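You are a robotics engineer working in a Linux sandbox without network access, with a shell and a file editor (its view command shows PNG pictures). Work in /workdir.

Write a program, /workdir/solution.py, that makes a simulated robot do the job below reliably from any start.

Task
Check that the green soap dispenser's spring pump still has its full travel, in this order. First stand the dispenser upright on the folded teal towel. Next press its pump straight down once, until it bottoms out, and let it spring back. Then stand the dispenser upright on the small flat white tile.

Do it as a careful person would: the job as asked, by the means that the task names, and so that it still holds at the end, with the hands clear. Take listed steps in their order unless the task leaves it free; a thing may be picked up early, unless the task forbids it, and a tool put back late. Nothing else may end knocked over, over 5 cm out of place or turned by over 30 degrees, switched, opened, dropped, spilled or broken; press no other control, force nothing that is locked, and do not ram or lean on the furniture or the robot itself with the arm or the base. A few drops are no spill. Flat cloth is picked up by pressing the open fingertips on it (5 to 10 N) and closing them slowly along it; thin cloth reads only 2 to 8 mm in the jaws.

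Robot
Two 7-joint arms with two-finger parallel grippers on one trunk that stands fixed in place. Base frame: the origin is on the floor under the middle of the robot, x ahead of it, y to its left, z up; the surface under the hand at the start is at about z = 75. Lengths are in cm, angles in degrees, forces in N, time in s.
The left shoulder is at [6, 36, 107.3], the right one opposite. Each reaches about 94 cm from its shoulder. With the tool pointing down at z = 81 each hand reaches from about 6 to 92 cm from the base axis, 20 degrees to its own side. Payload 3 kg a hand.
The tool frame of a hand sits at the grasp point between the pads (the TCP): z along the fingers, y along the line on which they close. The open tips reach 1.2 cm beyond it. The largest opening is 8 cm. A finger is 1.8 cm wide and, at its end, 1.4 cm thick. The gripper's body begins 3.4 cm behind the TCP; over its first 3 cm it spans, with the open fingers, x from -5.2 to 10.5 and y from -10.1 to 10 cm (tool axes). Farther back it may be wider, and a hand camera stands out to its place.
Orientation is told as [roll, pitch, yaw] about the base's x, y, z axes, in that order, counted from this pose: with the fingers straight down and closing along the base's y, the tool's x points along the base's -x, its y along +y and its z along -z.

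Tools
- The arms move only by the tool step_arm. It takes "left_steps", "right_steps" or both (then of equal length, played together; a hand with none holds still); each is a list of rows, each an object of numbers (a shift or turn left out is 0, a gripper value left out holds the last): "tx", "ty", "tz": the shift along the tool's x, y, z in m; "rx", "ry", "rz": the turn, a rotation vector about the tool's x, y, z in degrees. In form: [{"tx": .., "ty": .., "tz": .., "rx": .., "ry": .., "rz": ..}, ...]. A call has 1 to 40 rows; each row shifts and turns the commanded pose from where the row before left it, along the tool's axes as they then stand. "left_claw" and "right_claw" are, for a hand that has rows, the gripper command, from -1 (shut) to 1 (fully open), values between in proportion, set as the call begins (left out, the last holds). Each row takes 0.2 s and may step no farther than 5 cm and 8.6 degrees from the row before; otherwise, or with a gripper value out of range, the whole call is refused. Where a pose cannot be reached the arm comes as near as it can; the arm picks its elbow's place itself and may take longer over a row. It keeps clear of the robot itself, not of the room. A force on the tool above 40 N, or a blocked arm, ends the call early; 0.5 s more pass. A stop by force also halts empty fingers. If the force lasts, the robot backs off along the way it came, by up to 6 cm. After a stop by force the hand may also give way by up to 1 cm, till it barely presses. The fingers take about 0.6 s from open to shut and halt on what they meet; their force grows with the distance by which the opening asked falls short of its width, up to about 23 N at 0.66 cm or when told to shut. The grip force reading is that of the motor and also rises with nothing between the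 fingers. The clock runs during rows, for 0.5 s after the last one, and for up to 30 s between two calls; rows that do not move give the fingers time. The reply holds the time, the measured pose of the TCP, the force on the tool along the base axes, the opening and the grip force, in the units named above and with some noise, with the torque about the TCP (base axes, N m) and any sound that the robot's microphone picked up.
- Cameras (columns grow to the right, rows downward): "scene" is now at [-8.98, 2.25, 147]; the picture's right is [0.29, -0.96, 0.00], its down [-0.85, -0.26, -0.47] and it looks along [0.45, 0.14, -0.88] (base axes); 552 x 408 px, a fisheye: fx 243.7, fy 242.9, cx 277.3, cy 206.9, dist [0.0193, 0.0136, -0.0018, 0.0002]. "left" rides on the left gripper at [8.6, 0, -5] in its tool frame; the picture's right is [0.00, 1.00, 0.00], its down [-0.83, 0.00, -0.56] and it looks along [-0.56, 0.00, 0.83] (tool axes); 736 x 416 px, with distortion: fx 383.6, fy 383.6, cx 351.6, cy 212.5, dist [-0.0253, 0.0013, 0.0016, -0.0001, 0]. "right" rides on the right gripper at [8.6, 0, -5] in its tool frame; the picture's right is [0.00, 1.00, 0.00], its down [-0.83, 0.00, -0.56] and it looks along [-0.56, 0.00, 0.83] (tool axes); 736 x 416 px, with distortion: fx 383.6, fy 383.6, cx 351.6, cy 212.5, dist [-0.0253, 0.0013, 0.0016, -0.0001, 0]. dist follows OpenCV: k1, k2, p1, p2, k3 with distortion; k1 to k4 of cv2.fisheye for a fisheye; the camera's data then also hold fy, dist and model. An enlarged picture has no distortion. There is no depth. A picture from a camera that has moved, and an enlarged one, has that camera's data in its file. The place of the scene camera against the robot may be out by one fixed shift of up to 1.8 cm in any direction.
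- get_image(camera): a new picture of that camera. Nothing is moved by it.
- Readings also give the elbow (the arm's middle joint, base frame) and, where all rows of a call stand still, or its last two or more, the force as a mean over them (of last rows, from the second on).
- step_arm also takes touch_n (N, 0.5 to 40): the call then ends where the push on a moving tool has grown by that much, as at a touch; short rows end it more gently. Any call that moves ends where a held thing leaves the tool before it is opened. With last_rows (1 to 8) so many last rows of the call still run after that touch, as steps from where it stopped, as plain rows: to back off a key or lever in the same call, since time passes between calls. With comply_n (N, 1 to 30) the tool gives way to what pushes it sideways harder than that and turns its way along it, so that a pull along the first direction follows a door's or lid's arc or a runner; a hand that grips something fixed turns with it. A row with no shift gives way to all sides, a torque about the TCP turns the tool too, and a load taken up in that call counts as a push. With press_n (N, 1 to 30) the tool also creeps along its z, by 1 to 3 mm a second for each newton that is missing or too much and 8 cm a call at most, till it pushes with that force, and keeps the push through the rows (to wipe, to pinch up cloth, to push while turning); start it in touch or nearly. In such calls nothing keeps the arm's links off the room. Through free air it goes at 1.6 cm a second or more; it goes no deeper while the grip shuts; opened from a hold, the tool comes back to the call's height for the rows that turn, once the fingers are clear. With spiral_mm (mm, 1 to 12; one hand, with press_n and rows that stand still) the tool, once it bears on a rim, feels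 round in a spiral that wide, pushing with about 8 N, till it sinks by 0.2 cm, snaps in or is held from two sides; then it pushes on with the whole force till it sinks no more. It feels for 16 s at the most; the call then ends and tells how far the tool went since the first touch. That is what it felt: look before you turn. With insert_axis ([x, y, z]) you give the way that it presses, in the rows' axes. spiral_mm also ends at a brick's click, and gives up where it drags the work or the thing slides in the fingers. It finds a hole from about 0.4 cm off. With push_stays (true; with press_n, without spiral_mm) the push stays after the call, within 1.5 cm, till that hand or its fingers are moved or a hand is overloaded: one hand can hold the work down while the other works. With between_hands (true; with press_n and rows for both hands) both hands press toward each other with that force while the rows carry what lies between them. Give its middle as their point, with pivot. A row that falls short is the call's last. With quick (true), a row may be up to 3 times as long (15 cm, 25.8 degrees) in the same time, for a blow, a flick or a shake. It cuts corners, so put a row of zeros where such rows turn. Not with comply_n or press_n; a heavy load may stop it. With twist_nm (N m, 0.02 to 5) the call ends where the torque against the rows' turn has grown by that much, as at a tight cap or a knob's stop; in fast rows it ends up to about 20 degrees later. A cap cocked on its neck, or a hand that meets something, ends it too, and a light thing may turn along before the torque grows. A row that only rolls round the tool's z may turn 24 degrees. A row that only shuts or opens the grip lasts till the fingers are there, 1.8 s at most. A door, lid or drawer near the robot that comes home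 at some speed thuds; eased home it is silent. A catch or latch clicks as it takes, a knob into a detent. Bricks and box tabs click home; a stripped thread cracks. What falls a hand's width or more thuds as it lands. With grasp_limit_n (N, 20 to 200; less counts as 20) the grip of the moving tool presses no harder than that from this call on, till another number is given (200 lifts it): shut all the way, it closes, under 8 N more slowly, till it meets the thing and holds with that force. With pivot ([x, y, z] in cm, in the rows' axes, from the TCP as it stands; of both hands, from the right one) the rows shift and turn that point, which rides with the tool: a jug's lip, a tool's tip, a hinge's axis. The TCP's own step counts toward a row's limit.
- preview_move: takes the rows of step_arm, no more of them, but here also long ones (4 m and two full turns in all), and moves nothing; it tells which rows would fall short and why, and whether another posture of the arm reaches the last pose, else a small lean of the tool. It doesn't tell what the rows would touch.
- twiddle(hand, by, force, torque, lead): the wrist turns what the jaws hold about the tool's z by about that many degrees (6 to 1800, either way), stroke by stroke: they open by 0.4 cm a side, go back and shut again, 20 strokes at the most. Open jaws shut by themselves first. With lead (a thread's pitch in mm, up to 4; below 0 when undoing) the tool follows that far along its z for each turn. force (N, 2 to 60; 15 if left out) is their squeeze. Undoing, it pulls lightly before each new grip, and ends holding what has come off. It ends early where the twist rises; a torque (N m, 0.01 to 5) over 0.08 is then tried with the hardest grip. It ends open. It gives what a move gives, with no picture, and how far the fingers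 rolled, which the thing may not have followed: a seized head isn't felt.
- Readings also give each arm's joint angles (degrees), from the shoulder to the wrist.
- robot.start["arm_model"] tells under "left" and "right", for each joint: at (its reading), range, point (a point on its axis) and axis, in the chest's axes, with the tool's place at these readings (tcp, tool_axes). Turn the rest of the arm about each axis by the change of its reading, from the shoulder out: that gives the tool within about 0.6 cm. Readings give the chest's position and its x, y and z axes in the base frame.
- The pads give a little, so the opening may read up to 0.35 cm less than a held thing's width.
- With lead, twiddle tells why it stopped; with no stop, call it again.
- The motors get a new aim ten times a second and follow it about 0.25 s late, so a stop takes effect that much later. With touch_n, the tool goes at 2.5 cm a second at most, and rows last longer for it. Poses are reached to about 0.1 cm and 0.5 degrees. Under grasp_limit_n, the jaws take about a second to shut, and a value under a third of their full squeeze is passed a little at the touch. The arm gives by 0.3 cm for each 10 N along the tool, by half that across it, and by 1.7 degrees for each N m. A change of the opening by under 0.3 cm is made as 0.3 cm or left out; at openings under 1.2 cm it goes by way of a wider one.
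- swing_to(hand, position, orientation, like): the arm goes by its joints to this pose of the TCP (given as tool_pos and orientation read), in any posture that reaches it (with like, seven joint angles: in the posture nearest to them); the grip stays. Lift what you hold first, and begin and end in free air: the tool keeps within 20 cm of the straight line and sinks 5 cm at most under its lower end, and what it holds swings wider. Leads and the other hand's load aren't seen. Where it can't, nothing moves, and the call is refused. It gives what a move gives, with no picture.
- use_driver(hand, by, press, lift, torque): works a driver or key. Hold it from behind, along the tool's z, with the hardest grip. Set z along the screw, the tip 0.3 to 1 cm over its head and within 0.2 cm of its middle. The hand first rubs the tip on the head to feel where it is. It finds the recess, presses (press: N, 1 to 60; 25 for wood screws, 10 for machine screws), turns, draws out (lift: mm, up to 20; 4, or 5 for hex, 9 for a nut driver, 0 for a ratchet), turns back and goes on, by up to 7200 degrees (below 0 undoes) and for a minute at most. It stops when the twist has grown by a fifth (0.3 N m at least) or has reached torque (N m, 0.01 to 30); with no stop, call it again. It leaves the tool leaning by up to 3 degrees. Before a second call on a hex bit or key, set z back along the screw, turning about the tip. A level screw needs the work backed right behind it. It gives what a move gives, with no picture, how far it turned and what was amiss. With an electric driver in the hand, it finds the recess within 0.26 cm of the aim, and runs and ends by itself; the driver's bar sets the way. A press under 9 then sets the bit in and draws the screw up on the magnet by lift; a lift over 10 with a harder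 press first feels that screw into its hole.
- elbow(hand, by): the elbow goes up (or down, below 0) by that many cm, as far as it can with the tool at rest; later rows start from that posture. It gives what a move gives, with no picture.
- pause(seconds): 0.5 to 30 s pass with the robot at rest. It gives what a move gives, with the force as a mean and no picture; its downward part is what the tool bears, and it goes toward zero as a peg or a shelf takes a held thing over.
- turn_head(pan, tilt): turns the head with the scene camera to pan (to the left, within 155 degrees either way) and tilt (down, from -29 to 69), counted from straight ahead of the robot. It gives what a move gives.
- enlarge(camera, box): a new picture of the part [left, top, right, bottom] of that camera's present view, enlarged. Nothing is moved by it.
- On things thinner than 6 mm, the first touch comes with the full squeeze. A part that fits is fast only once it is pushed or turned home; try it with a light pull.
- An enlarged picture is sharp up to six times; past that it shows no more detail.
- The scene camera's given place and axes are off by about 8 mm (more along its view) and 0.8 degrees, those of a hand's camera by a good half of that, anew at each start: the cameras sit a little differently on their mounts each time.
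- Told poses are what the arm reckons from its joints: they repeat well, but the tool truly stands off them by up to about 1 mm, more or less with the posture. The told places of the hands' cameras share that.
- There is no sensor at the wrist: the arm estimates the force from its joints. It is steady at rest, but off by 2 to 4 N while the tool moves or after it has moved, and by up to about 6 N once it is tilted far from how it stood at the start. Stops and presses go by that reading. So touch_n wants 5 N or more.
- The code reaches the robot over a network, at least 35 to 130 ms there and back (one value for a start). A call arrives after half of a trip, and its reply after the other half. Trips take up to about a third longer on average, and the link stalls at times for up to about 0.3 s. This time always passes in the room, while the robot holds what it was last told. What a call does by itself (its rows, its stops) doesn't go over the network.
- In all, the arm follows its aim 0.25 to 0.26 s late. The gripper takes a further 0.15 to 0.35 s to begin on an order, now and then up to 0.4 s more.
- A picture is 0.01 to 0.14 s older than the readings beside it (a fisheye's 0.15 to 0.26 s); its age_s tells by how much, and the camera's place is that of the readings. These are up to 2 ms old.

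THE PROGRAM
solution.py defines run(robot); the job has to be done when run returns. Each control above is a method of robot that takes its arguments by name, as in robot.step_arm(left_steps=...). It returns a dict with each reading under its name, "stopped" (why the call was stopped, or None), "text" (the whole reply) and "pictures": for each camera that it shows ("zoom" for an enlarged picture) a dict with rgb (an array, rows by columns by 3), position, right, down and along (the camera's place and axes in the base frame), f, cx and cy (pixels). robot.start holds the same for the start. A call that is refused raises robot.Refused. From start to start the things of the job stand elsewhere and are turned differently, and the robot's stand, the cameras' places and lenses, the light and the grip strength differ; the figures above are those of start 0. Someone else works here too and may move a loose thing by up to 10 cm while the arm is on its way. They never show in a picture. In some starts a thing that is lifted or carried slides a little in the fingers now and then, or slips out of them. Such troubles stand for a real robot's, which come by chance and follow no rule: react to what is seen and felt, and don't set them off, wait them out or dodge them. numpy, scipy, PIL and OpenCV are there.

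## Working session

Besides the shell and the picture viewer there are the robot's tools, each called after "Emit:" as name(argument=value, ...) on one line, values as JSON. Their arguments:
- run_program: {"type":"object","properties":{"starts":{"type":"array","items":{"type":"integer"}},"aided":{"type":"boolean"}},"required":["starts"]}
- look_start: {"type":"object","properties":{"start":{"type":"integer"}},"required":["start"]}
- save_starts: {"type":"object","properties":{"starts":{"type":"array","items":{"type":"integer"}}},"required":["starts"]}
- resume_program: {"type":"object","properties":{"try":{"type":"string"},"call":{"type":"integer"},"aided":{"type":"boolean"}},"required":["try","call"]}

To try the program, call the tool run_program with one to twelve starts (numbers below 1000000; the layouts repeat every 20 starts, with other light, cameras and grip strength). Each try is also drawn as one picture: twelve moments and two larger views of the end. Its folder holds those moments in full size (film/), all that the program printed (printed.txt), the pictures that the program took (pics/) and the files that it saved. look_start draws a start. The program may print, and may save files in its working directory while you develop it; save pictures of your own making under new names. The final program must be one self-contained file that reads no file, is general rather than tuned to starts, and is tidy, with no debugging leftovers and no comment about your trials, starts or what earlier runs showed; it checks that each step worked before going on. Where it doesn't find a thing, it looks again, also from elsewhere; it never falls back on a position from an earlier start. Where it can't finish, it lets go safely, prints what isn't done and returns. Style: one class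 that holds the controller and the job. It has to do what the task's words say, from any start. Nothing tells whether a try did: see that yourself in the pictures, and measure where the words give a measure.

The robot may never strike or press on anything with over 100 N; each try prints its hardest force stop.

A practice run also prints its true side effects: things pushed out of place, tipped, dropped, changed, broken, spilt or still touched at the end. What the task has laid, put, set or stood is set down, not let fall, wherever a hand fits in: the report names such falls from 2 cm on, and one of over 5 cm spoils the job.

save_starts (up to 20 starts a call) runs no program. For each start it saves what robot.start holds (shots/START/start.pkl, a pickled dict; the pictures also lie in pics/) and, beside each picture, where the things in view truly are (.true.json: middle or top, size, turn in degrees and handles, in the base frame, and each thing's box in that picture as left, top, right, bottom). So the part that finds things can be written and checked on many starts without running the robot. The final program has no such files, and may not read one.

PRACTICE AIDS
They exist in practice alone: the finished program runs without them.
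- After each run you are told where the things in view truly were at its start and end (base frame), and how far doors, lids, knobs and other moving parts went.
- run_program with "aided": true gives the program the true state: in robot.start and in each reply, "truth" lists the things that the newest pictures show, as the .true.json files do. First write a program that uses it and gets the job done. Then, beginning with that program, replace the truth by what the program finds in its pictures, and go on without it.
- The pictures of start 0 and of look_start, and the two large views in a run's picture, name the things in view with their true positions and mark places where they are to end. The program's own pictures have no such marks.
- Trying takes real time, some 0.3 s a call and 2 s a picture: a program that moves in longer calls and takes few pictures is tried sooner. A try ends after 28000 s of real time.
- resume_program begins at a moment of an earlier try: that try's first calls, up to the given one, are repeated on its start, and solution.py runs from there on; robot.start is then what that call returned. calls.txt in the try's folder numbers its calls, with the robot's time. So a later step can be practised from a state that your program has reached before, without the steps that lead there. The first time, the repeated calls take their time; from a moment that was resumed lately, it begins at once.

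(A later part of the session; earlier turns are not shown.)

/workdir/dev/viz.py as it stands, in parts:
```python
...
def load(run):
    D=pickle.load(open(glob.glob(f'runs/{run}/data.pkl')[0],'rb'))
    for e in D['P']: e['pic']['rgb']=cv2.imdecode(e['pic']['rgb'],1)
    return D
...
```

```bash
cd /workdir && sed -n 530,720p dev/main.py
```

```text
    # Seeing

    def shoot(self, hand):
        picture = self.call('get_image', camera=hand)['pictures'][hand]
        view = develop(picture)
        axes = camera_axes(picture).T @ self.told[hand].axes
        view.tool = picture['position'] - axes @ self.told[hand].position, axes
        return view

    def placed(self, hand, view):
        """A view with its camera's true pose and the fingers masked."""
        (tcp, axes), mount, half = view.tool, self.mount[hand], self.now[hand + '_width'] / 2
        view.position, view.axes = tcp + axes @ mount.position, mount.axes @ axes.T
        outline = ((0, 1.25), (1.45, 1.25), (2.9, -1.5), (0, -3))
        return masked(view, [tcp + np.array([(x, side * (half + y), z) for x in (-0.95, 0.95) for y, z in outline]) @ axes.T
                             for side in (-1, 1)])

    def look(self):
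        return self.placed(self.hand, self.shoot(self.hand))

    def survey(self):
        """Look over the table with both hands, from more places till all things of the job are found."""
        shots, tiles = {hand: [] for hand in HANDS}, []
        for count, spots in enumerate(VIEWPOINTS + 5 * min(self.setbacks, 1) * direction(137.0 * self.setbacks)[:2]):
            for k in sorted((0, 1), key=lambda k: apart(self.pose(HANDS[k])[0][:2], spots[1 - k])):
                self.travel(HANDS[k], (at_height(spots[k], 117.0), turn((0, 12, 0)) @ FINGERS_DOWN))
            for hand in HANDS:
                shots[hand].append(self.shoot(hand))
                if count and not self.mount[hand]:
                    self.mount[hand] = find_mount(shots[hand], self.told[hand], self.now[hand + '_width'])
            if not count or not all(self.mount.values()):
                continue
            views = [self.placed(hand, shots[hand][k]) for k in range(count + 1) for hand in HANDS]
            self.bottle = self.bottle or best(map(find_bottle, views), np.inf)
            if self.bottle:
                views = [past_bottle(view, self.bottle) for view in views]
            self.towel = self.towel or find_towel(views) or find_towel(views[-2:])
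            if not self.tile:
                tiles += [find_tile(view, view.position + (15, 0, 0), 45) for view in views[len(tiles):]]
                self.tile = confirmed(tiles)
            if self.bottle and self.towel and self.tile:
                self.clutter = find_clutter(views)
                return
        missing = [name for name in ('bottle', 'towel', 'tile') if not getattr(self, name)]
        raise RuntimeError('not found: ' + ', '.join(missing))

    def inspect(self):
        """Look straight down on the dispenser; only from there does its nozzle show for certain."""
        spot = self.bottle.foot + 6 * self.bottle.axes[:, 2]
        options = [(cost + apart(spot, self.shoulder[hand]) / 10 + abs(self.twist(hand, spot, heading)) / 90, hand, heading)
                   for hand in HANDS for cost, heading in zip(self.strain(hand, spot, YAWS), YAWS) if np.isfinite(cost)]
        for _, hand, heading in sorted(options)[:12]:
            self.park(HANDS[hand == 'left'])
            way = self.way_to(hand, backed(grip_pose(at_height(spot, self.bottle.foot[2]), heading), 7, 7))
            if way:
                self.hand, self.bottle = hand, None
                self.move(hand, way, opening=8)
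                self.sight_bottle()
                return
        raise RuntimeError('the dispenser is out of reach')

    def surface(self, point):
        """The height of what lies under a point."""
        for block, size in ((self.towel, TOWEL), (self.tile, TILE)):
            if block and outside(block, size, point) < 0:
                return TABLE + size[2]
        return TABLE

    def sight_bottle(self):
        """Measure the free dispenser from where the hand is; returns the view."""
        view = self.look()
        near = self.bottle and fit_bottle(view, self.bottle, (1, 1, 1, 5, 5, 15))
        self.bottle = best([near], 0.04) or best([near, find_bottle(view)], 0.2)
        if not self.bottle:
            raise RuntimeError('the dispenser is not where it was')
        self.sight_towel(past_bottle(view, self.bottle))
        level = self.surface(self.bottle.foot)
        if self.bottle.tilt < 3.5 and abs(self.bottle.foot[2] - level) < 1.2:
            upright = thing(at_height(self.bottle.foot, level), turn(self.bottle.yaw * UP))
            self.bottle = fit_bottle(view, upright, (1, 1, 0, 0, 0, 15), (2, 1, 1))
        return view

    def sight_towel(self, view):
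        """Follow the towel if the view shows enough of it, or of its place; tells whether it has moved."""
        last = self.towel
        if not last:
            return False
        part = window(view, view.teal, last.foot + 4 * UP, 22)
        drawn = render(part, TOWEL_MODEL, last.foot, last.axes)[0]
        shown, amiss = ((image * part.clear).sum() / max(drawn.sum(), 1) for image in (drawn, np.abs(part.seen - drawn) > 0.7))
        if shown < 0.3 and amiss < 0.06 or view.axes[2, 2] > -0.85:
            return False
        self.towel = find_towel([view], last)
        return not self.towel or apart(self.towel.foot, last.foot) > 2

    # Planning

    def twist(self, hand, spot, heading):
        """How far the wrist is turned from the middle of its range."""
        middle = 30 if hand == 'right' else -30
        return wrap(heading - bearing(spot - self.shoulder[hand]) + 180 - middle)

    def strain(self, hand, spot, heading, slant=SLANT):
        """How awkward it is for a hand to hold the dispenser at a spot with the fingers on these headings."""
        fingers = direction(heading) * np.sin(np.radians(slant)) - UP * np.cos(np.radians(slant))
        wrist = at_height(spot, TABLE + 3 + GRIP_HEIGHT) - 21 * fingers
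        arm = wrist - self.shoulder[hand]
        stretch = np.hypot(np.linalg.norm(np.cross(arm, fingers), axis=-1) - 8.8, np.sum(arm * fingers, axis=-1))
        outward = np.maximum(0, np.cos(np.radians(heading - bearing(spot - self.shoulder[hand]))))
        cost = ((np.maximum(0, stretch - 58) / 6) ** 2 + (np.maximum(0, 35 - stretch) / 10) ** 2
                + (max(0, 68 - apart(spot, self.shoulder[hand])) / 6 * outward ** 2) ** 2
                + (np.maximum(0, np.abs(self.twist(hand, spot, heading)) - 125) / 35) ** 2
                + sum(2.0 * (np.abs(wrap(heading - tried)) < 15) for other, tried in self.tried if other == hand))
        return np.where((stretch < 71.5) & (wrist[..., 0] < 88) & (np.abs(wrist[..., 1]) < 68), cost, np.inf)

    def carry_cost(self, hand, start, yaw, goal, final, skew):
        """The cost of carries that hold the nozzle skew to the fingers, and how far they swing the hand round."""
        swing = (self.twist(hand, goal, final - skew) - self.twist(hand, start, yaw - skew)
                 + wrap(bearing(goal - self.shoulder[hand]) - bearing(start - self.shoulder[hand])))
        strain = sum((1 if share in (0, 1) else 0.1) * self.strain(hand, start + share * (goal - start), yaw - skew + share * swing)
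                     for share in np.linspace(0, 1, 6))
        return strain + (skew / 25) ** 2 + np.abs(swing) / 70, swing

    def carries(self, goal, finals, later):
        """All ways to take the dispenser to a goal with one of the final yaws, each of which costs so much later."""
        options = []
        for hand in HANDS:
            costs, swings = self.carry_cost(hand, self.bottle.foot, self.bottle.yaw, goal, finals, SKEWS[:, None])
            options += [SimpleNamespace(cost=costs[i, j] + later[j], hand=hand, skew=SKEWS[i], swing=swings[i, j], goal=goal,
                                        final=finals[j]) for i, j in np.argwhere(np.isfinite(costs))]
        return options

    def goal(self, target):
        """Where the foot is to stand on the towel or the tile, the yaws that it may have there, and their later cost."""
        if target == 'tile':
            return self.tile.foot + TILE[2] * UP, self.tile.yaw + np.array([0, 180]), np.zeros(2)
        middle = self.towel.foot + TOWEL[2] * UP
        far = max(self.shoulder.values(), key=lambda shoulder: apart(shoulder, middle))
        return self.stopover(middle - np.clip(apart(far, middle) - 84, 0, 3) * direction(bearing(middle - far)), 'tile', 0)

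    def stopover(self, spot, target, extra):
        """A spot as a goal from which the dispenser has to go on to a target."""
        goal, finals, later = self.goal(target)
        costs = [self.carry_cost(hand, spot, YAWS[:, None, None], goal, finals, SKEWS[:, None])[0] + later for hand in HANDS]
        return spot, YAWS, np.minimum(np.min(costs, axis=(0, 2, 3)), 40) + extra

    def headroom(self, point):
        """The height that the carried foot has to pass over at a point."""
        levels = [TABLE + size[2] for block, size in ((self.towel, TOWEL), (self.tile, TILE))
                  if block and outside(block, size, point) < 5.5]
        if len(self.clutter) and np.linalg.norm(self.clutter - point[:2], axis=1).min() < 5:
            levels.append(TABLE + CLUTTER_HEIGHT)
        return max(levels, default=TABLE)

    def route(self, start, goal, count=0):
        """Points a stride apart from start to goal, bent round clutter."""
        routes = []
        for bend in (0, 5, -5, 10, -10, 16, -16):
            via = (start + goal) / 2 + bend * direction(bearing(goal - start) + 90)
            length = apart(start, via) + apart(via, goal)
            shares = np.linspace(0, 2, 1 + max(count, 1, int(np.ceil(length / STRIDE))))
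            points = [start + min(share, 1) * (via - start) + max(share - 1, 0) * (goal - via) for share in shares]
            if via[0] >= min(start[0], goal[0]):
                routes.append((length + sum(self.headroom(point) - TABLE for point in points), len(routes), points))
        return min(routes)[2]

    def is_level(self, point):
        """Whether the dispenser can stand at a point, clear of rims and clutter."""
        return self.headroom(point) == TABLE or bool(self.towel) and outside(self.towel, TOWEL, point) < -5

    def lookout(self, axes):
        """A spot beside the tile from which the loaded hand's camera shows it past the dispenser."""
        start, view = self.carried().foot, develop(self.robot.start['pictures'][self.hand])

        def cost(spot):
            view.tool = tool_for(self.held, at_height(spot, self.headroom(spot) + CLEARANCE), axes)
            past = past_bottle(self.placed(self.hand, view), self.carried(view.tool))
            hidden = 1 - from_above(past, past.clear, self.tile.foot, 5, TABLE + TILE[2], 1).mean()
            toward_edge = max(0, min(start[0], self.tile.foot[0]) - spot[0])
            return (apart(spot, start) + apart(spot, self.tile.foot) + 3 * (self.headroom(spot) - TABLE) + 80 * hidden
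                    + 10 * toward_edge + 3 * self.strain(self.hand, spot, bearing(view.tool[1][:, 2])))

        return min((self.tile.foot + radius * direction(angle) for radius in (9, 12, 15) for angle in range(0, 360, 15)), key=cost)

    def plan(self, target):
        """The cheapest carry that the arms can do: to the target, or else to a stop on the way."""
        start, yaw = self.bottle.foot, self.bottle.yaw
        goal, finals, later = self.goal(target)
        options = self.carries(goal, finals, later)
        for spot in self.route(start, goal)[::2]:
```

```bash
cd /workdir && d=$(ls -d runs/018*205*); echo $d; grep -v "sight_held\|  p " $d/log.txt | cut -c1-170 | head -70
```

```text
runs/018_start205
   9.6 survey  B[-0.14 -0.24  0.22] y178.8 m0.00 t0.1/0 W[-0.52  0.14  0.  ] y-0.0 m0.04 T[-0.21  0.16  0.  ] y-0.0 m0.05 cpu 9.7 
  25.9 sight_bottle  B[-0.07  0.06  0.05] y-0.8 m0.00 t0.0/0 W[-0.52  0.14  0.  ] y-0.0 m0.04 T[-0.21  0.16  0.  ] y-0.0 m0.05 cpu 1.0 
  25.9 plan left skew -20 swing 10 cost 4.7 towel [65.38 -0.56 80.5 ] cpu 0.1
  32.4 sight_bottle  B[0.09 0.08 0.05] y-1.1 m0.01 t0.0/0 W[ 0.07 -0.32  0.  ] y-1.7 m0.03 T[-0.21  0.16  0.  ] y-0.0 m0.05 cpu 0.2 
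  33.7 sight_bottle  B[0.04 0.06 0.05] y-1.6 m0.01 t0.0/0 W[ 0.07 -0.32  0.  ] y-1.7 m0.03 T[-0.21  0.16  0.  ] y-0.0 m0.05 cpu 0.2 
  38.4 grasp None 3.05 42.5 [ 147  -36 -146  134   -6  -26 -205] elb 128.89
  44.3 deliver RAISED RuntimeError('the left arm fell short') w 3.05 43.0
  49.8   STOP stopped in row 16 (left hand): the force on the tool changed by as muc [-1.2, 0.8, -4.1]
  54.9 sight_bottle  B[ 0.1   0.07 -0.05] y-1.1 m0.01 t0.0/0 W[-0.08 -0.12  0.  ] y0.2 m0.02 T[-0.21  0.16  0.  ] y-0.0 m0.05 cpu 0.2 
  54.9 make_safe None 7.99 0.0 [ 145  -13 -133  146    2  -21 -194] elb 136.69
  54.9 plan left skew 30 swing -21 cost 6.1 towel [65.82 -0.82 80.5 ] cpu 0.1
  67.7 sight_bottle  B[ 0.07  0.03 -0.05] y0.1 m0.00 t0.0/0 W[ 0.07 -0.44  0.  ] y-1.4 m0.02 T[-0.21  0.16  0.  ] y-0.0 m0.05 cpu 0.2 
  69.1 sight_bottle  B[ 0.05  0.02 -0.05] y0.3 m0.00 t0.0/0 W[ 0.12 -0.43  0.  ] y-1.9 m0.03 T[-0.21  0.16  0.  ] y-0.0 m0.05 cpu 0.2 
  73.8 grasp None 3.02 42.9 [ 52  40 -52 117  98  65  52] elb 128.4
  75.7 deliver RAISED RuntimeError('the collar is not in the jaws') w 2.54 21.1
  81.9 sight_bottle  B[ 0.06  0.06 -0.05] y-0.2 m0.00 t0.0/0 W[ 0.1  -0.48  0.  ] y-1.3 m0.01 T[-0.21  0.16  0.  ] y-0.0 m0.05 cpu 0.2 
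  81.9 make_safe None 7.99 0.1 [ 60  24 -67 122  82  66  60] elb 134.9
  81.9 plan left skew 30 swing -17 cost 5.8 towel [66.   -1.18 80.5 ] cpu 0.1
  83.3 sight_bottle  B[ 0.06  0.08 -0.05] y0.0 m0.00 t0.0/0 W[ 0.09 -0.44  0.  ] y-1.6 m0.02 T[-0.21  0.16  0.  ] y-0.0 m0.05 cpu 0.2 
  84.7 sight_bottle  B[ 0.01  0.09 -0.05] y0.1 m0.00 t0.0/0 W[-0.01 -0.47  0.  ] y-2.1 m0.03 T[-0.21  0.16  0.  ] y-0.0 m0.05 cpu 0.2 
  89.7 grasp None 3.02 42.6 [ 50  40 -52 116  95  68  50] elb 128.4
  93.0   STOP stopped in row 2 (left hand): the held thing left the tool; the comman [1.5, -1.3, 0.9]
  93.0 deliver RAISED RuntimeError('the left arm was stopped: stopped in row 2 (left hand): the held thing left the tool; the commanded pose is now the measured one') w 2
  99.0 sight_bottle  B[ 0.04  0.   -0.05] y-0.6 m0.01 t0.0/0 W[ 0.12 -0.41  0.  ] y-0.5 m0.01 T[-0.21  0.16  0.  ] y-0.0 m0.05 cpu 0.2 
  99.0 make_safe None 7.99 0.0 [ 61  25 -63 118  79  68  59] elb 134.21
  99.0 plan left skew 20 swing 2 cost 4.4 towel [66.02 -1.11 80.5 ] cpu 0.0
 100.7 sight_bottle  B[ 0.01 -0.   -0.05] y-0.6 m0.01 t0.0/0 W[ 0.04 -0.47  0.  ] y-1.1 m0.01 T[-0.21  0.16  0.  ] y-0.0 m0.05 cpu 0.2 
 102.1 sight_bottle  B[ 0.01 -0.01 -0.05] y-0.6 m0.00 t0.0/0 W[ 0.02 -0.53  0.  ] y-1.6 m0.02 T[-0.21  0.16  0.  ] y-0.0 m0.05 cpu 0.2 
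 107.0 grasp None 3.05 42.7 [ 47  44 -49 106  82  81  43] elb 126.41
 121.2   STOP stopped in row 16 (left hand): the force on the tool changed by as muc [2.5, -1.4, -0.4]
 125.5 set_down 80.53934054534223 7.99 0.1 [ 60  33 -52  99  77  76  66] elb 131.21
 125.5 sight_bottle  B[ 0.03  0.04 -0.05] y0.5 m0.01 t0.0/0 W[-0.02  0.14  0.  ] y0.1 m0.00 T[-0.21  0.16  0.  ] y-0.0 m0.05 cpu 0.1 
 125.5 deliver True 7.99 0.1 [ 60  33 -52  99  77  76  66] elb 131.21
 144.3 sight_bottle  B[ 0.05  0.05 -0.05] y0.1 m0.06 t0.0/0 W[-0.02  0.13  0.  ] y0.1 m0.01 T[-0.21  0.16  0.  ] y-0.0 m0.05 cpu 2.1 
 144.3 press_pump None 7.97 0.0 [ 60  33 -52  99  78  76  65] elb 131.2
 150.8 plan right skew -20 swing -156 cost 3.2 tile [ 49.39 -38.54  75.6 ] cpu 0.0
 156.0 sight_bottle  B[-0.02 -0.   -0.05] y-2.0 m0.03 t0.0/0 W[-0.26  0.16  0.  ] y0.1 m0.00 T[-0.21  0.16  0.  ] y-0.0 m0.05 cpu 0.3 
 157.6 sight_bottle  B[-0.02 -0.04 -0.05] y-3.7 m0.02 t0.0/0 W[-0.27  0.19  0.  ] y0.3 m0.01 T[-0.21  0.16  0.  ] y-0.0 m0.05 cpu 0.2 
 162.8 grasp None 3.05 43.0 [ 34  40  10  85 -55  75 -56] elb 126.28
 162.8 lookout [ 60.   -27.94  75.  ] 3.05 43.0 [ 34  40  10  85 -55  75 -56] elb 126.28
 169.8 deliver RAISED RuntimeError('the right arm fell short') w 3.05 42.7
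 185.4   STOP stopped in row 7 (right hand): the force on the tool changed by as muc [-1.3, -1.6, -3.6]
 190.1 sight_bottle  B[ 0.02 -0.04 -0.05] y-2.4 m0.01 t0.0/0 W[-0.25  0.28  0.  ] y-0.3 m0.00 T[-0.21  0.16  0.  ] y-0.0 m0.05 cpu 0.2 
 190.1 make_safe None 7.97 0.1 [ 50  47 -10  60 -35  96 -62] elb 123.11
 190.1 plan right skew -30 swing -141 cost 4.1 tile [ 49.39 -38.54  75.6 ] cpu 0.1
 191.8 sight_bottle  B[ 0.01 -0.02 -0.05] y-2.8 m0.02 t0.0/0 W[-0.25  0.23  0.  ] y0.2 m0.00 T[-0.21  0.16  0.  ] y-0.0 m0.05 cpu 0.2 
 193.4 sight_bottle  B[ 0.01  0.01 -0.05] y-3.1 m0.02 t0.0/0 W[-0.26  0.27  0.  ] y0.9 m0.00 T[-0.21  0.16  0.  ] y-0.0 m0.05 cpu 0.2 
 198.3 grasp None 3.02 43.1 [ 46  40 -10  86 -44  69 -60] elb 126.3
 198.3 lookout [ 56.89 -25.55  75.  ] 3.02 43.1 [ 46  40 -10  86 -44  69 -60] elb 126.3
 200.1   STOP stopped in row 5 (right hand): the held thing left the tool; the comma [-2.2, -1.8, 0.6]
 200.1 deliver RAISED RuntimeError('the right arm was stopped: stopped in row 5 (right hand): the held thing left the tool; the commanded pose is now the measured one') w
 205.9 sight_bottle  B[ 0.03 -0.03 -0.05] y-1.2 m0.02 t0.0/0 W[-0.23  0.23  0.  ] y0.0 m0.00 T[-0.21  0.16  0.  ] y-0.0 m0.05 cpu 0.2 
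 205.9 make_safe None 7.99 0.1 [ 50  33  -8  75 -42  87 -69] elb 129.49
 205.9 plan right skew -10 swing -161 cost 3.1 tile [ 49.39 -38.54  75.6 ] cpu 0.0
 207.3 sight_bottle  B[ 0.03 -0.02 -0.05] y-3.2 m0.03 t0.0/0 W[-0.24  0.28  0.  ] y0.2 m0.00 T[-0.21  0.16  0.  ] y-0.0 m0.05 cpu 0.2 
 208.8 sight_bottle  B[-0.01 -0.05 -0.05] y-4.2 m0.03 t0.0/0 W[-0.33  0.2   0.  ] y1.1 m0.00 T[-0.21  0.16  0.  ] y-0.0 m0.05 cpu 0.2 
 213.5 grasp None 3.02 42.6 [ 45  40  -8  85 -44  72 -59] elb 126.0
 213.5 lookout [ 59.78 -32.54  75.  ] 3.02 42.6 [ 45  40  -8  85 -44  72 -59] elb 126.0
 221.8 deliver RAISED RuntimeError('the right arm fell short') w 3.02 42.8
 241.1   STOP stopped in row 7 (right hand): the force on the tool changed by as muc [-0.5, -1.8, -3.0]
 246.0 sight_bottle  B[-0.01  0.04 -0.05] y-2.4 m0.02 t0.0/0 W[-0.26  0.28  0.  ] y0.2 m0.00 T[-0.21  0.16  0.  ] y-0.0 m0.05 cpu 0.2 
 246.0 make_safe None 7.99 0.0 [ 49  38  -7  75 -40  86 -63] elb 127.18
 246.0 plan right skew -20 swing -157 cost 3.5 tile [ 49.39 -38.54  75.6 ] cpu 0.0
 247.5 sight_bottle  B[ 0.    0.05 -0.05] y-3.2 m0.03 t0.0/0 W[-0.22  0.28  0.  ] y0.1 m0.00 T[-0.21  0.16  0.  ] y-0.0 m0.05 cpu 0.2 
 248.9 sight_bottle  B[-0.02  0.05 -0.05] y-3.9 m0.03 t0.0/0 W[-0.28  0.27  0.  ] y1.0 m0.00 T[-0.21  0.16  0.  ] y-0.0 m0.05 cpu 0.2 
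 253.8 grasp None 3.05 42.8 [ 44  38  -8  91 -48  65 -61] elb 127.41
 253.8 lookout [ 60.   -27.94  75.  ] 3.05 42.8 [ 44  38  -8  91 -48  65 -61] elb 127.41
 262.1 deliver RAISED RuntimeError('the right arm fell short') w 3.02 42.6
 281.6   STOP stopped in row 7 (right hand): the force on the tool changed by as muc [-1.5, -0.4, -1.2]
 286.9 sight_bottle  B[ 0.04 -0.05 -0.05] y-2.9 m0.03 t0.0/0 W[-0.25  0.25  0.  ] y0.2 m0.00 T[-0.21  0.16  0.  ] y-0.0 m0.05 cpu 0.2 
```

```bash
cd /workdir && d=runs/018_start205; ls $d; awk -F: '{print}' $d/calls.txt | grep -n "" | sed -n 1,5p | cut -c1-300; grep -n "t=16[2-9]\|16[2-9]\.[0-9] s" $d/calls.txt | cut -c1-260 | head -30
```

```text
calls.txt
data.pkl
film
film.png
log.txt
pics
printed.txt
solution.py
1:1 0.1 s preview_move
2:2 2.6 s step_arm
3:3 2.7 s preview_move
4:4 4.8 s step_arm
5:5 4.9 s get_image
128:128 162.8 s step_arm
129:129 164.6 s step_arm
130:130 165.5 s step_arm
131:131 165.6 s get_image
132:132 166.9 s step_arm
133:133 167.9 s step_arm
134:134 168.0 s get_image
135:135 169.0 s step_arm
136:136 169.8 s step_arm
```

```bash
cd /workdir && cat dev/kin.py; d=runs/018_start205; grep -v "sight_held\|  p \|sight_bottle\|STOP" $d/log.txt | cut -c1-130 | tail -50
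```

```text
import numpy as np
from scipy.spatial.transform import Rotation as Rot
class Arm:
    def __init__(s,m,chest):
        s.at=np.radians(m['at']); s.lim=np.radians(m['range']); s.pt=np.array(m['point'])+chest; s.ax=np.array(m['axis']); s.ax/=np.linalg.norm(s.ax,axis=1)[:,None]
        s.tcp=np.array(m['tcp'])+chest; s.R=Rot.from_matrix(np.array(m['tool_axes']).T).as_matrix()
    def fk(s,q):
        n=len(q); R=np.tile(np.eye(3),(n,1,1)); t=np.zeros((n,3)); P=[];A=[]
        for j in range(7):
            P.append(R@s.pt[j]+t); A.append(R@s.ax[j])
            R=R@Rot.from_rotvec(np.outer(q[:,j]-s.at[j],s.ax[j])).as_matrix()
            t=P[-1]-R@s.pt[j]
        return R@s.tcp+t,R@s.R,np.stack(P,1),np.stack(A,1)
    def ik(s,p,R,q,it=40):
        q=q.copy(); mid=s.lim.mean(1); half=(s.lim[:,1]-s.lim[:,0])/2
        for k in range(it):
            p0,R0,P,A=s.fk(q)
            e=np.hstack([(p-p0)/30,Rot.from_matrix(R@R0.transpose(0,2,1)).as_rotvec()])
            e*=np.minimum(1,0.4/(np.linalg.norm(e,axis=1)+1e-9))[:,None]
            J=np.concatenate([np.cross(A,p0[:,None]-P)/30,A],2).transpose(0,2,1)
            Ji=J.transpose(0,2,1)@np.linalg.inv(J@J.transpose(0,2,1)+2e-3*np.eye(6))
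            z=-0.3*((q-mid)/half)**5-0.05*q*np.array([0,0,1,0,0,0,0]) if k<it-6 else 0*q
            q=q+z+(Ji@(e-(J@z[...,None])[...,0])[...,None])[...,0]
            q=np.clip(q,s.lim[:,0],s.lim[:,1])
        p0,R0,P,A=s.fk(q)
        err=np.linalg.norm(p-p0,axis=1)+30*Rot.from_matrix(R@R0.transpose(0,2,1)).magnitude()
        return q,err,np.degrees(np.minimum(q-s.lim[:,0],s.lim[:,1]-q)).min(1),P
 334.2 grasp None 3.05 42.6 [ 48  40 -13  87 -42  68 -61] elb 126.4
 334.2 lookout [ 60.   -27.94  75.  ] 3.05 42.6 [ 48  40 -13  87 -42  68 -61] elb 126.4
 335.6 deliver RAISED RuntimeError('the right arm was stopped: stopped in row 5 (right hand): the held thing left the tool; the co
 345.5 make_safe None 7.99 0.0 [ 52  33 -10  79 -40  82 -68] elb 129.29
 345.5 plan right skew -20 swing -159 cost 3.8 tile [ 49.39 -38.54  75.6 ] cpu 0.0
 353.6 grasp None 3.05 42.6 [ 47  37 -11  92 -47  62 -62] elb 127.6
 353.6 lookout [ 60.   -27.94  75.  ] 3.05 42.6 [ 47  37 -11  92 -47  62 -62] elb 127.6
 361.5 deliver RAISED RuntimeError('the right arm fell short') w 3.05 42.3
 385.3 make_safe None 7.99 0.1 [ 51  33  -9  84 -43  77 -65] elb 129.5
 385.3 plan right skew -20 swing -154 cost 4.2 tile [ 49.39 -38.54  75.6 ] cpu 0.0
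 392.7 grasp None 3.05 42.1 [ 46  39 -10  89 -46  66 -61] elb 126.89
 392.7 lookout [ 60.   -27.94  75.  ] 3.05 42.1 [ 46  39 -10  89 -46  66 -61] elb 126.89
 401.2 deliver RAISED RuntimeError('the right arm fell short') w 3.05 42.4
 425.5 make_safe None 7.99 0.0 [ 50  35  -8  81 -42  80 -64] elb 128.6
 425.5 plan right skew -20 swing -151 cost 4.5 tile [ 49.39 -38.54  75.6 ] cpu 0.0
 433.0 grasp None 3.05 42.8 [ 46  40  -9  87 -44  69 -60] elb 126.4
 433.0 lookout [ 60.   -27.94  75.  ] 3.05 42.8 [ 46  40  -9  87 -44  69 -60] elb 126.4
 441.1 deliver RAISED RuntimeError('the right arm fell short') w 3.05 43.0
 465.5 make_safe None 7.97 0.0 [ 51  37  -9  77 -40  83 -64] elb 127.51
 465.5 plan right skew -20 swing -149 cost 4.8 tile [ 49.39 -38.54  75.6 ] cpu 0.1
 473.5 grasp None 3.02 42.2 [ 47  41 -10  85 -42  71 -60] elb 125.89
 473.5 lookout [ 60.   -27.94  75.  ] 3.02 42.2 [ 47  41 -10  85 -42  71 -60] elb 125.89
 481.1 deliver RAISED RuntimeError('the right arm fell short') w 3.02 41.8
 502.8 make_safe None 7.99 0.1 [ 74  47 -45  75 -16  79 -76] elb 124.61
 502.8 plan right skew -20 swing -150 cost 4.9 tile [ 49.39 -38.54  75.6 ] cpu 0.0
 511.3 grasp None 3.05 42.8 [ 73  49 -45  89 -16  60 -74] elb 123.59
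 511.3 lookout [ 60.   -27.94  75.  ] 3.05 42.8 [ 73  49 -45  89 -16  60 -74] elb 123.59
 519.5 deliver RAISED RuntimeError('the right arm fell short') w 3.05 42.7
 543.6 make_safe None 7.99 0.2 [ 73  43 -42  79 -20  76 -74] elb 126.0
 543.6 plan right skew -20 swing -152 cost 5.0 tile [ 49.39 -38.54  75.6 ] cpu 0.0
 551.3 grasp None 3.05 43.2 [ 70  46 -41  91 -22  58 -72] elb 124.8
 551.3 lookout [ 60.   -27.94  75.  ] 3.05 43.2 [ 70  46 -41  91 -22  58 -72] elb 124.8
 559.3 deliver RAISED RuntimeError('the right arm fell short') w 3.02 42.2
 583.6 make_safe None 7.99 0.1 [ 71  41 -37  81 -24  76 -72] elb 126.99
 583.6 plan right skew -20 swing -150 cost 5.3 tile [ 49.39 -38.54  75.6 ] cpu 0.1
 591.5 grasp None 3.05 42.8 [ 67  45 -37  89 -25  61 -70] elb 125.1
 591.5 lookout [ 60.   -27.94  75.  ] 3.05 42.8 [ 67  45 -37  89 -25  61 -70] elb 125.1
 593.2 deliver RAISED RuntimeError('the right arm was stopped: stopped in row 5 (right hand): the held thing left the tool; the co
 602.5 make_safe None 7.99 0.2 [ 71  37 -38  81 -26  76 -75] elb 128.52
 602.5 plan right skew 10 swing 17 cost 4.2 tile [ 49.39 -38.54  75.6 ] cpu 0.0
 609.7 grasp RAISED RuntimeError('the dispenser has moved') w 7.99 0.1
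 609.7 deliver RAISED RuntimeError('the dispenser has moved') w 7.99 0.1
 613.5 make_safe None 7.99 0.2 [ 59  60 -36  40 -13 104 -70] elb 117.19
 613.5 plan right skew 10 swing 21 cost 4.8 tile [ 49.39 -38.54  75.6 ] cpu 0.0
 625.4 grasp None 3.02 43.0 [ 63  53 -37  73 -15  79 -64] elb 120.92
 625.4 lookout [ 56.89 -25.55  75.  ] 3.02 43.0 [ 63  53 -37  73 -15  79 -64] elb 120.92
 655.4 set_down 75.98884886302085 7.97 0.1 [ 77 -30 -56 155 -81  75 -47] elb 136.79
 657.8 stands_on_tile  B[-0.   -0.12 -0.05] y-0.0 m0.00 t0.0/0 W[-0.19  0.08  0.  ] y-0.4 m0.00 T[-0.22 -0.13  0.  ] y-1.8 m0.25 c
 657.8 deliver True 7.97 0.1 [ 80 -36 -38 150 -64  91 -51] elb 136.62
 663.1 END [0.  0.  7.2] yaw 0.0 tilt 0
```

```bash
cd /workdir && cp solution.py /tmp/sol_keep.py && cat > solution.py <<'E'
def run(robot):
    s = robot.start
    print(s['text'][:1500])
E
```

```text
(no output)
```

Emit:
resume_program(try="018_start205", call=136)

```text
start 205: the program ran to its end; ended at 170 s after 0 calls; force stops 0; side effects: hand soap is still touched; picture: runs/019_start205/film.png
truly, at the start (base frame, cm): soap dispenser middle [68.5, 30.9, 81.8], turned 141.0 degrees; folded hand towel middle [65.9, -0.7, 77.7], turned 12.0 degrees; soap dispenser pump middle [69.3, 30.3, 90.8], slid to -0.0 (shut 0.0, open 1.3); swatch tile middle [49.6, -38.7, 75.3], turned -50.0 degrees
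truly, at the end (base frame, cm): soap dispenser middle [69.5, -9.8, 93.9], turned 60.0 degrees; folded hand towel middle [65.9, -0.7, 77.7], turned 12.0 degrees; soap dispenser pump middle [69.0, -10.6, 102.8], slid to -0.0 (shut 0.0, open 1.3); swatch tile middle [49.6, -38.7, 75.3], turned -50.0 degrees; locking flap middle [101.3, -21.8, 89.3], turned to -0.0 degrees (shut 0.0, open 100.0); stained powder puff middle [88.1, -34.3, 77.9]; powder puff middle [88.2, -35.5, 77.8]; powder puff middle [88.8, -36.3, 77.9]; powder puff middle [89.0, -37.1, 78.0]; teardrop makeup sponge middle [105.3, -22.9, 85.4]; powder puff middle [88.7, -38.8, 77.7]; powder puff middle [89.3, -39.6, 77.6]; oval makeup sponge middle [105.4, -27.1, 85.6]; clip-lid sponge tub middle [107.6, -21.8, 86.5], turned -90.0 degrees; powder puff middle [89.5, -40.4, 78.0]; teardrop makeup sponge middle [105.7, -15.9, 77.6]
truly, parts that move: soap dispenser pump slides from 0 (shut) to 13 (open) mm: -0 at the start, -0 to 13 on the way, -0 at the end; powder compact lid turns from 0 (shut) to 125 (open) degrees: 110 at the start, 110 to 110 on the way, 110 at the end; mirror head turns from 0 (shut) to 50 (open) degrees: 0 at the start, 0 to 0 on the way, 0 at the end; mirror light button slides from 0 (shut) to 2 (open) mm: -0 at the start, -0 to -0 on the way, -0 at the end; top left desk drawer slides from 0 (shut) to 380 (open) mm: 0 at the start, 0 to 0 on the way, 0 at the end; locking flap turns from 0 (shut) to 100 (open) degrees: -0 at the start, -0 to -0 on the way, -0 at the end
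t: 169.8
left_tool_pos: [38.23, 50.07, 118.27]
left_orientation: [0.2, 0.2, -0.1]
left_contact_force: [0.1, 0.4, 0.2]
left_wrist_torque: [0.14, -0.04, 0.06]
left_width: 7.97
left_grip_force: 0.1
left_joint angles: [42.4, -59.1, -42.3, 134.5, -35.6, 95.5, 13.5]
left_elbow: [-8.0, 56.3, 128.81]
right_tool_pos: [69.59, -9.58, 99.76]
right_orientation: [0.4, 47.1, 77.3]
right_contact_force: [-0.9, -2.3, -4.0]
right_wrist_torque: [0.24, 0.14, -0.05]
right_width: 3.05
right_grip_force: 43.2
right_joint angles: [37.5, 66.9, -14.8, 27.9, -22.8, 117.3, -54.4]
right_elbow: [32.8, -18.1, 112.4]
right hand out of reach, approached as far as the arm can: row 1 (row 1: the arm is stretched; short by 0.9 cm and 4.0 degrees)
right joints allow a turn about the tool's z of: [180.0, -150.0]
chest position: [0.02, -0.02, 107.31]
chest axes: [[1.0, 0.0, -0.0001], [0.0, 1.0, 0.0], [0.0001, 0.0, 1.0]]
head pan, tilt: [12.8, 38.8]
```

View /workdir/runs/019_start205/film.png

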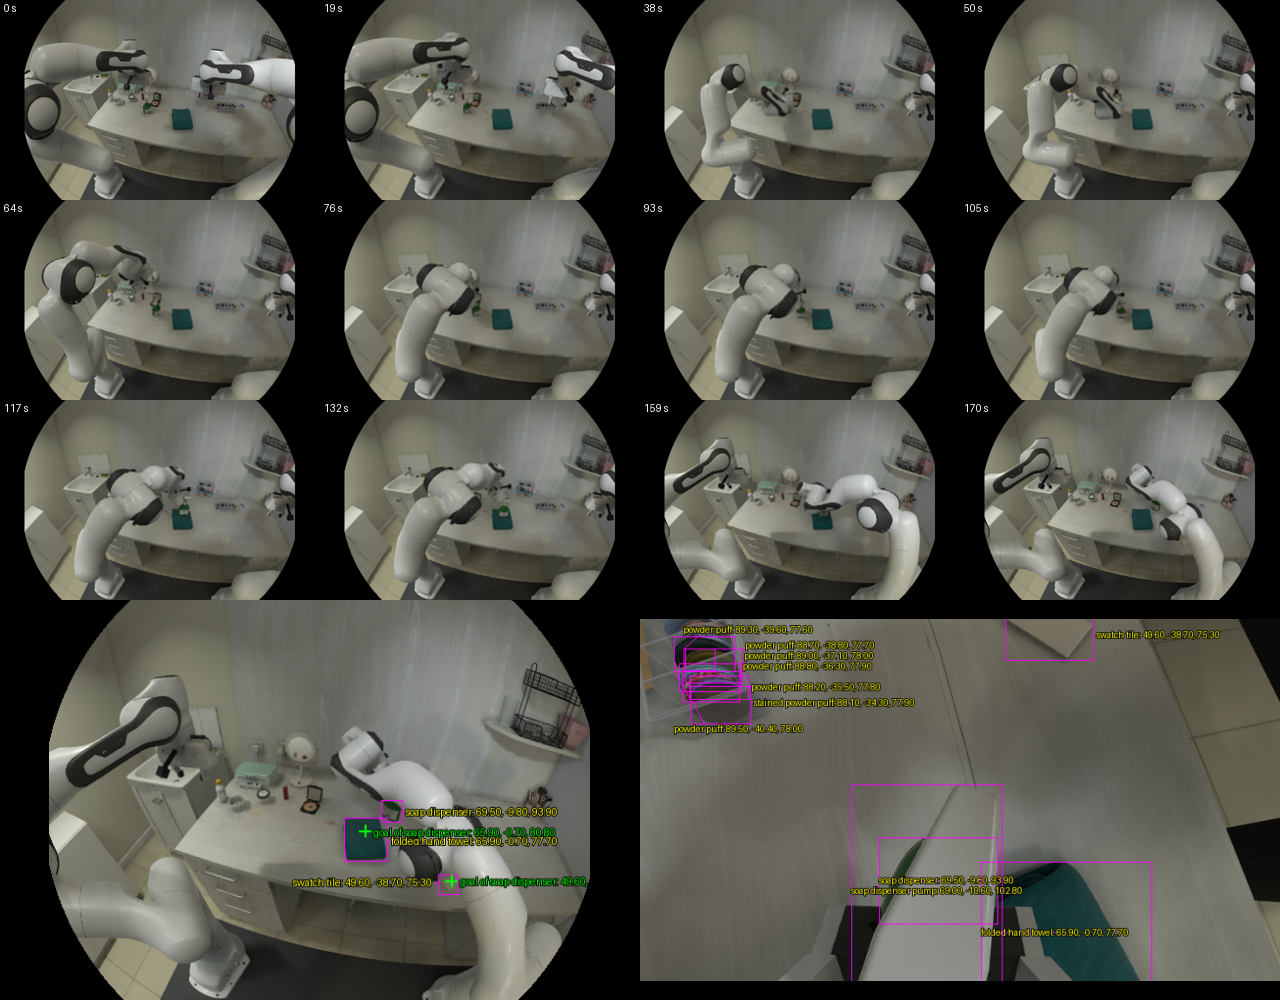

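```bash
cd /workdir && cat dev/viz.py; cat > /tmp/c.py <<'E'
import pickle, numpy as np, sys, cv2
d=pickle.load(open(sys.argv[1]+'/data.pkl','rb'))
img=np.full((700,700,3),255,np.uint8)
for x,y in d['clutter']:
    cv2.rectangle(img,(int(350-y*5)-2,int(700-x*5)-2),(int(350-y*5)+2,int(700-x*5)+2),(0,0,0),-1)
p=d['P'][-1]
for k,sz,c in (('towel',(23.8,17.6),(200,150,0)),('tile',(9,6),(0,0,255))):
    t=p[k]; pts=np.array([t.foot+t.axes@np.array([a*sz[0]/2,b*sz[1]/2,0]) for a,b in ((1,1),(1,-1),(-1,-1),(-1,1))])
    cv2.polylines(img,[np.array([(350-q[1]*5,700-q[0]*5) for q in pts],np.int32)],True,c,2)
cv2.imwrite('/tmp/m.png',img)
E
python /tmp/c.py runs/018_start205
```

```text
import sys,pickle,glob; sys.path.insert(0,'dev')
import main; from main import *
from PIL import Image
np.set_printoptions(precision=2,suppress=True,linewidth=200)
def overlay(v,model,b,rad=7.5,colour=None,size=256):
    mid=b.foot+(6 if colour is None else 4)*b.axes[:,2]
    p=window(v,v.green if colour is None else colour,mid,rad); lo,hi=render(p,model,b.foot,b.axes)
    rgb=np.dstack([window(v,np.ascontiguousarray(v.rgb[...,k]),mid,rad).seen for k in range(3)])
    a=cv2.resize(np.clip(np.abs(rgb)**0.7*200,0,255).astype(np.uint8),(size,size),interpolation=cv2.INTER_CUBIC)
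    c=cv2.resize((np.dstack([(lo+hi)/2,p.seen,1-p.clear]).clip(0,1)*255).astype(np.uint8),(size,size))
    return np.hstack([a,c])
def sheet(ims,cols,out='/tmp/m.png'):
    ims=ims+[ims[0]*0]*(-len(ims)%cols)
    Image.fromarray(np.vstack([np.hstack(ims[i:i+cols]) for i in range(0,len(ims),cols)])).save(out)
def load(run):
    D=pickle.load(open(glob.glob(f'runs/{run}/data.pkl')[0],'rb'))
    for e in D['P']: e['pic']['rgb']=cv2.imdecode(e['pic']['rgb'],1)
    return D
def view(D,e):
    j=DispenserCheck.__new__(DispenserCheck); j.told=D['told']; j.mount=D['mount']; j.now={e['hand']+'_width':e['w']}
    j.call=lambda *a,**k:{'pictures':{e['hand']:e['pic']}}
    return j.placed(e['hand'],j.shoot(e['hand']))
```

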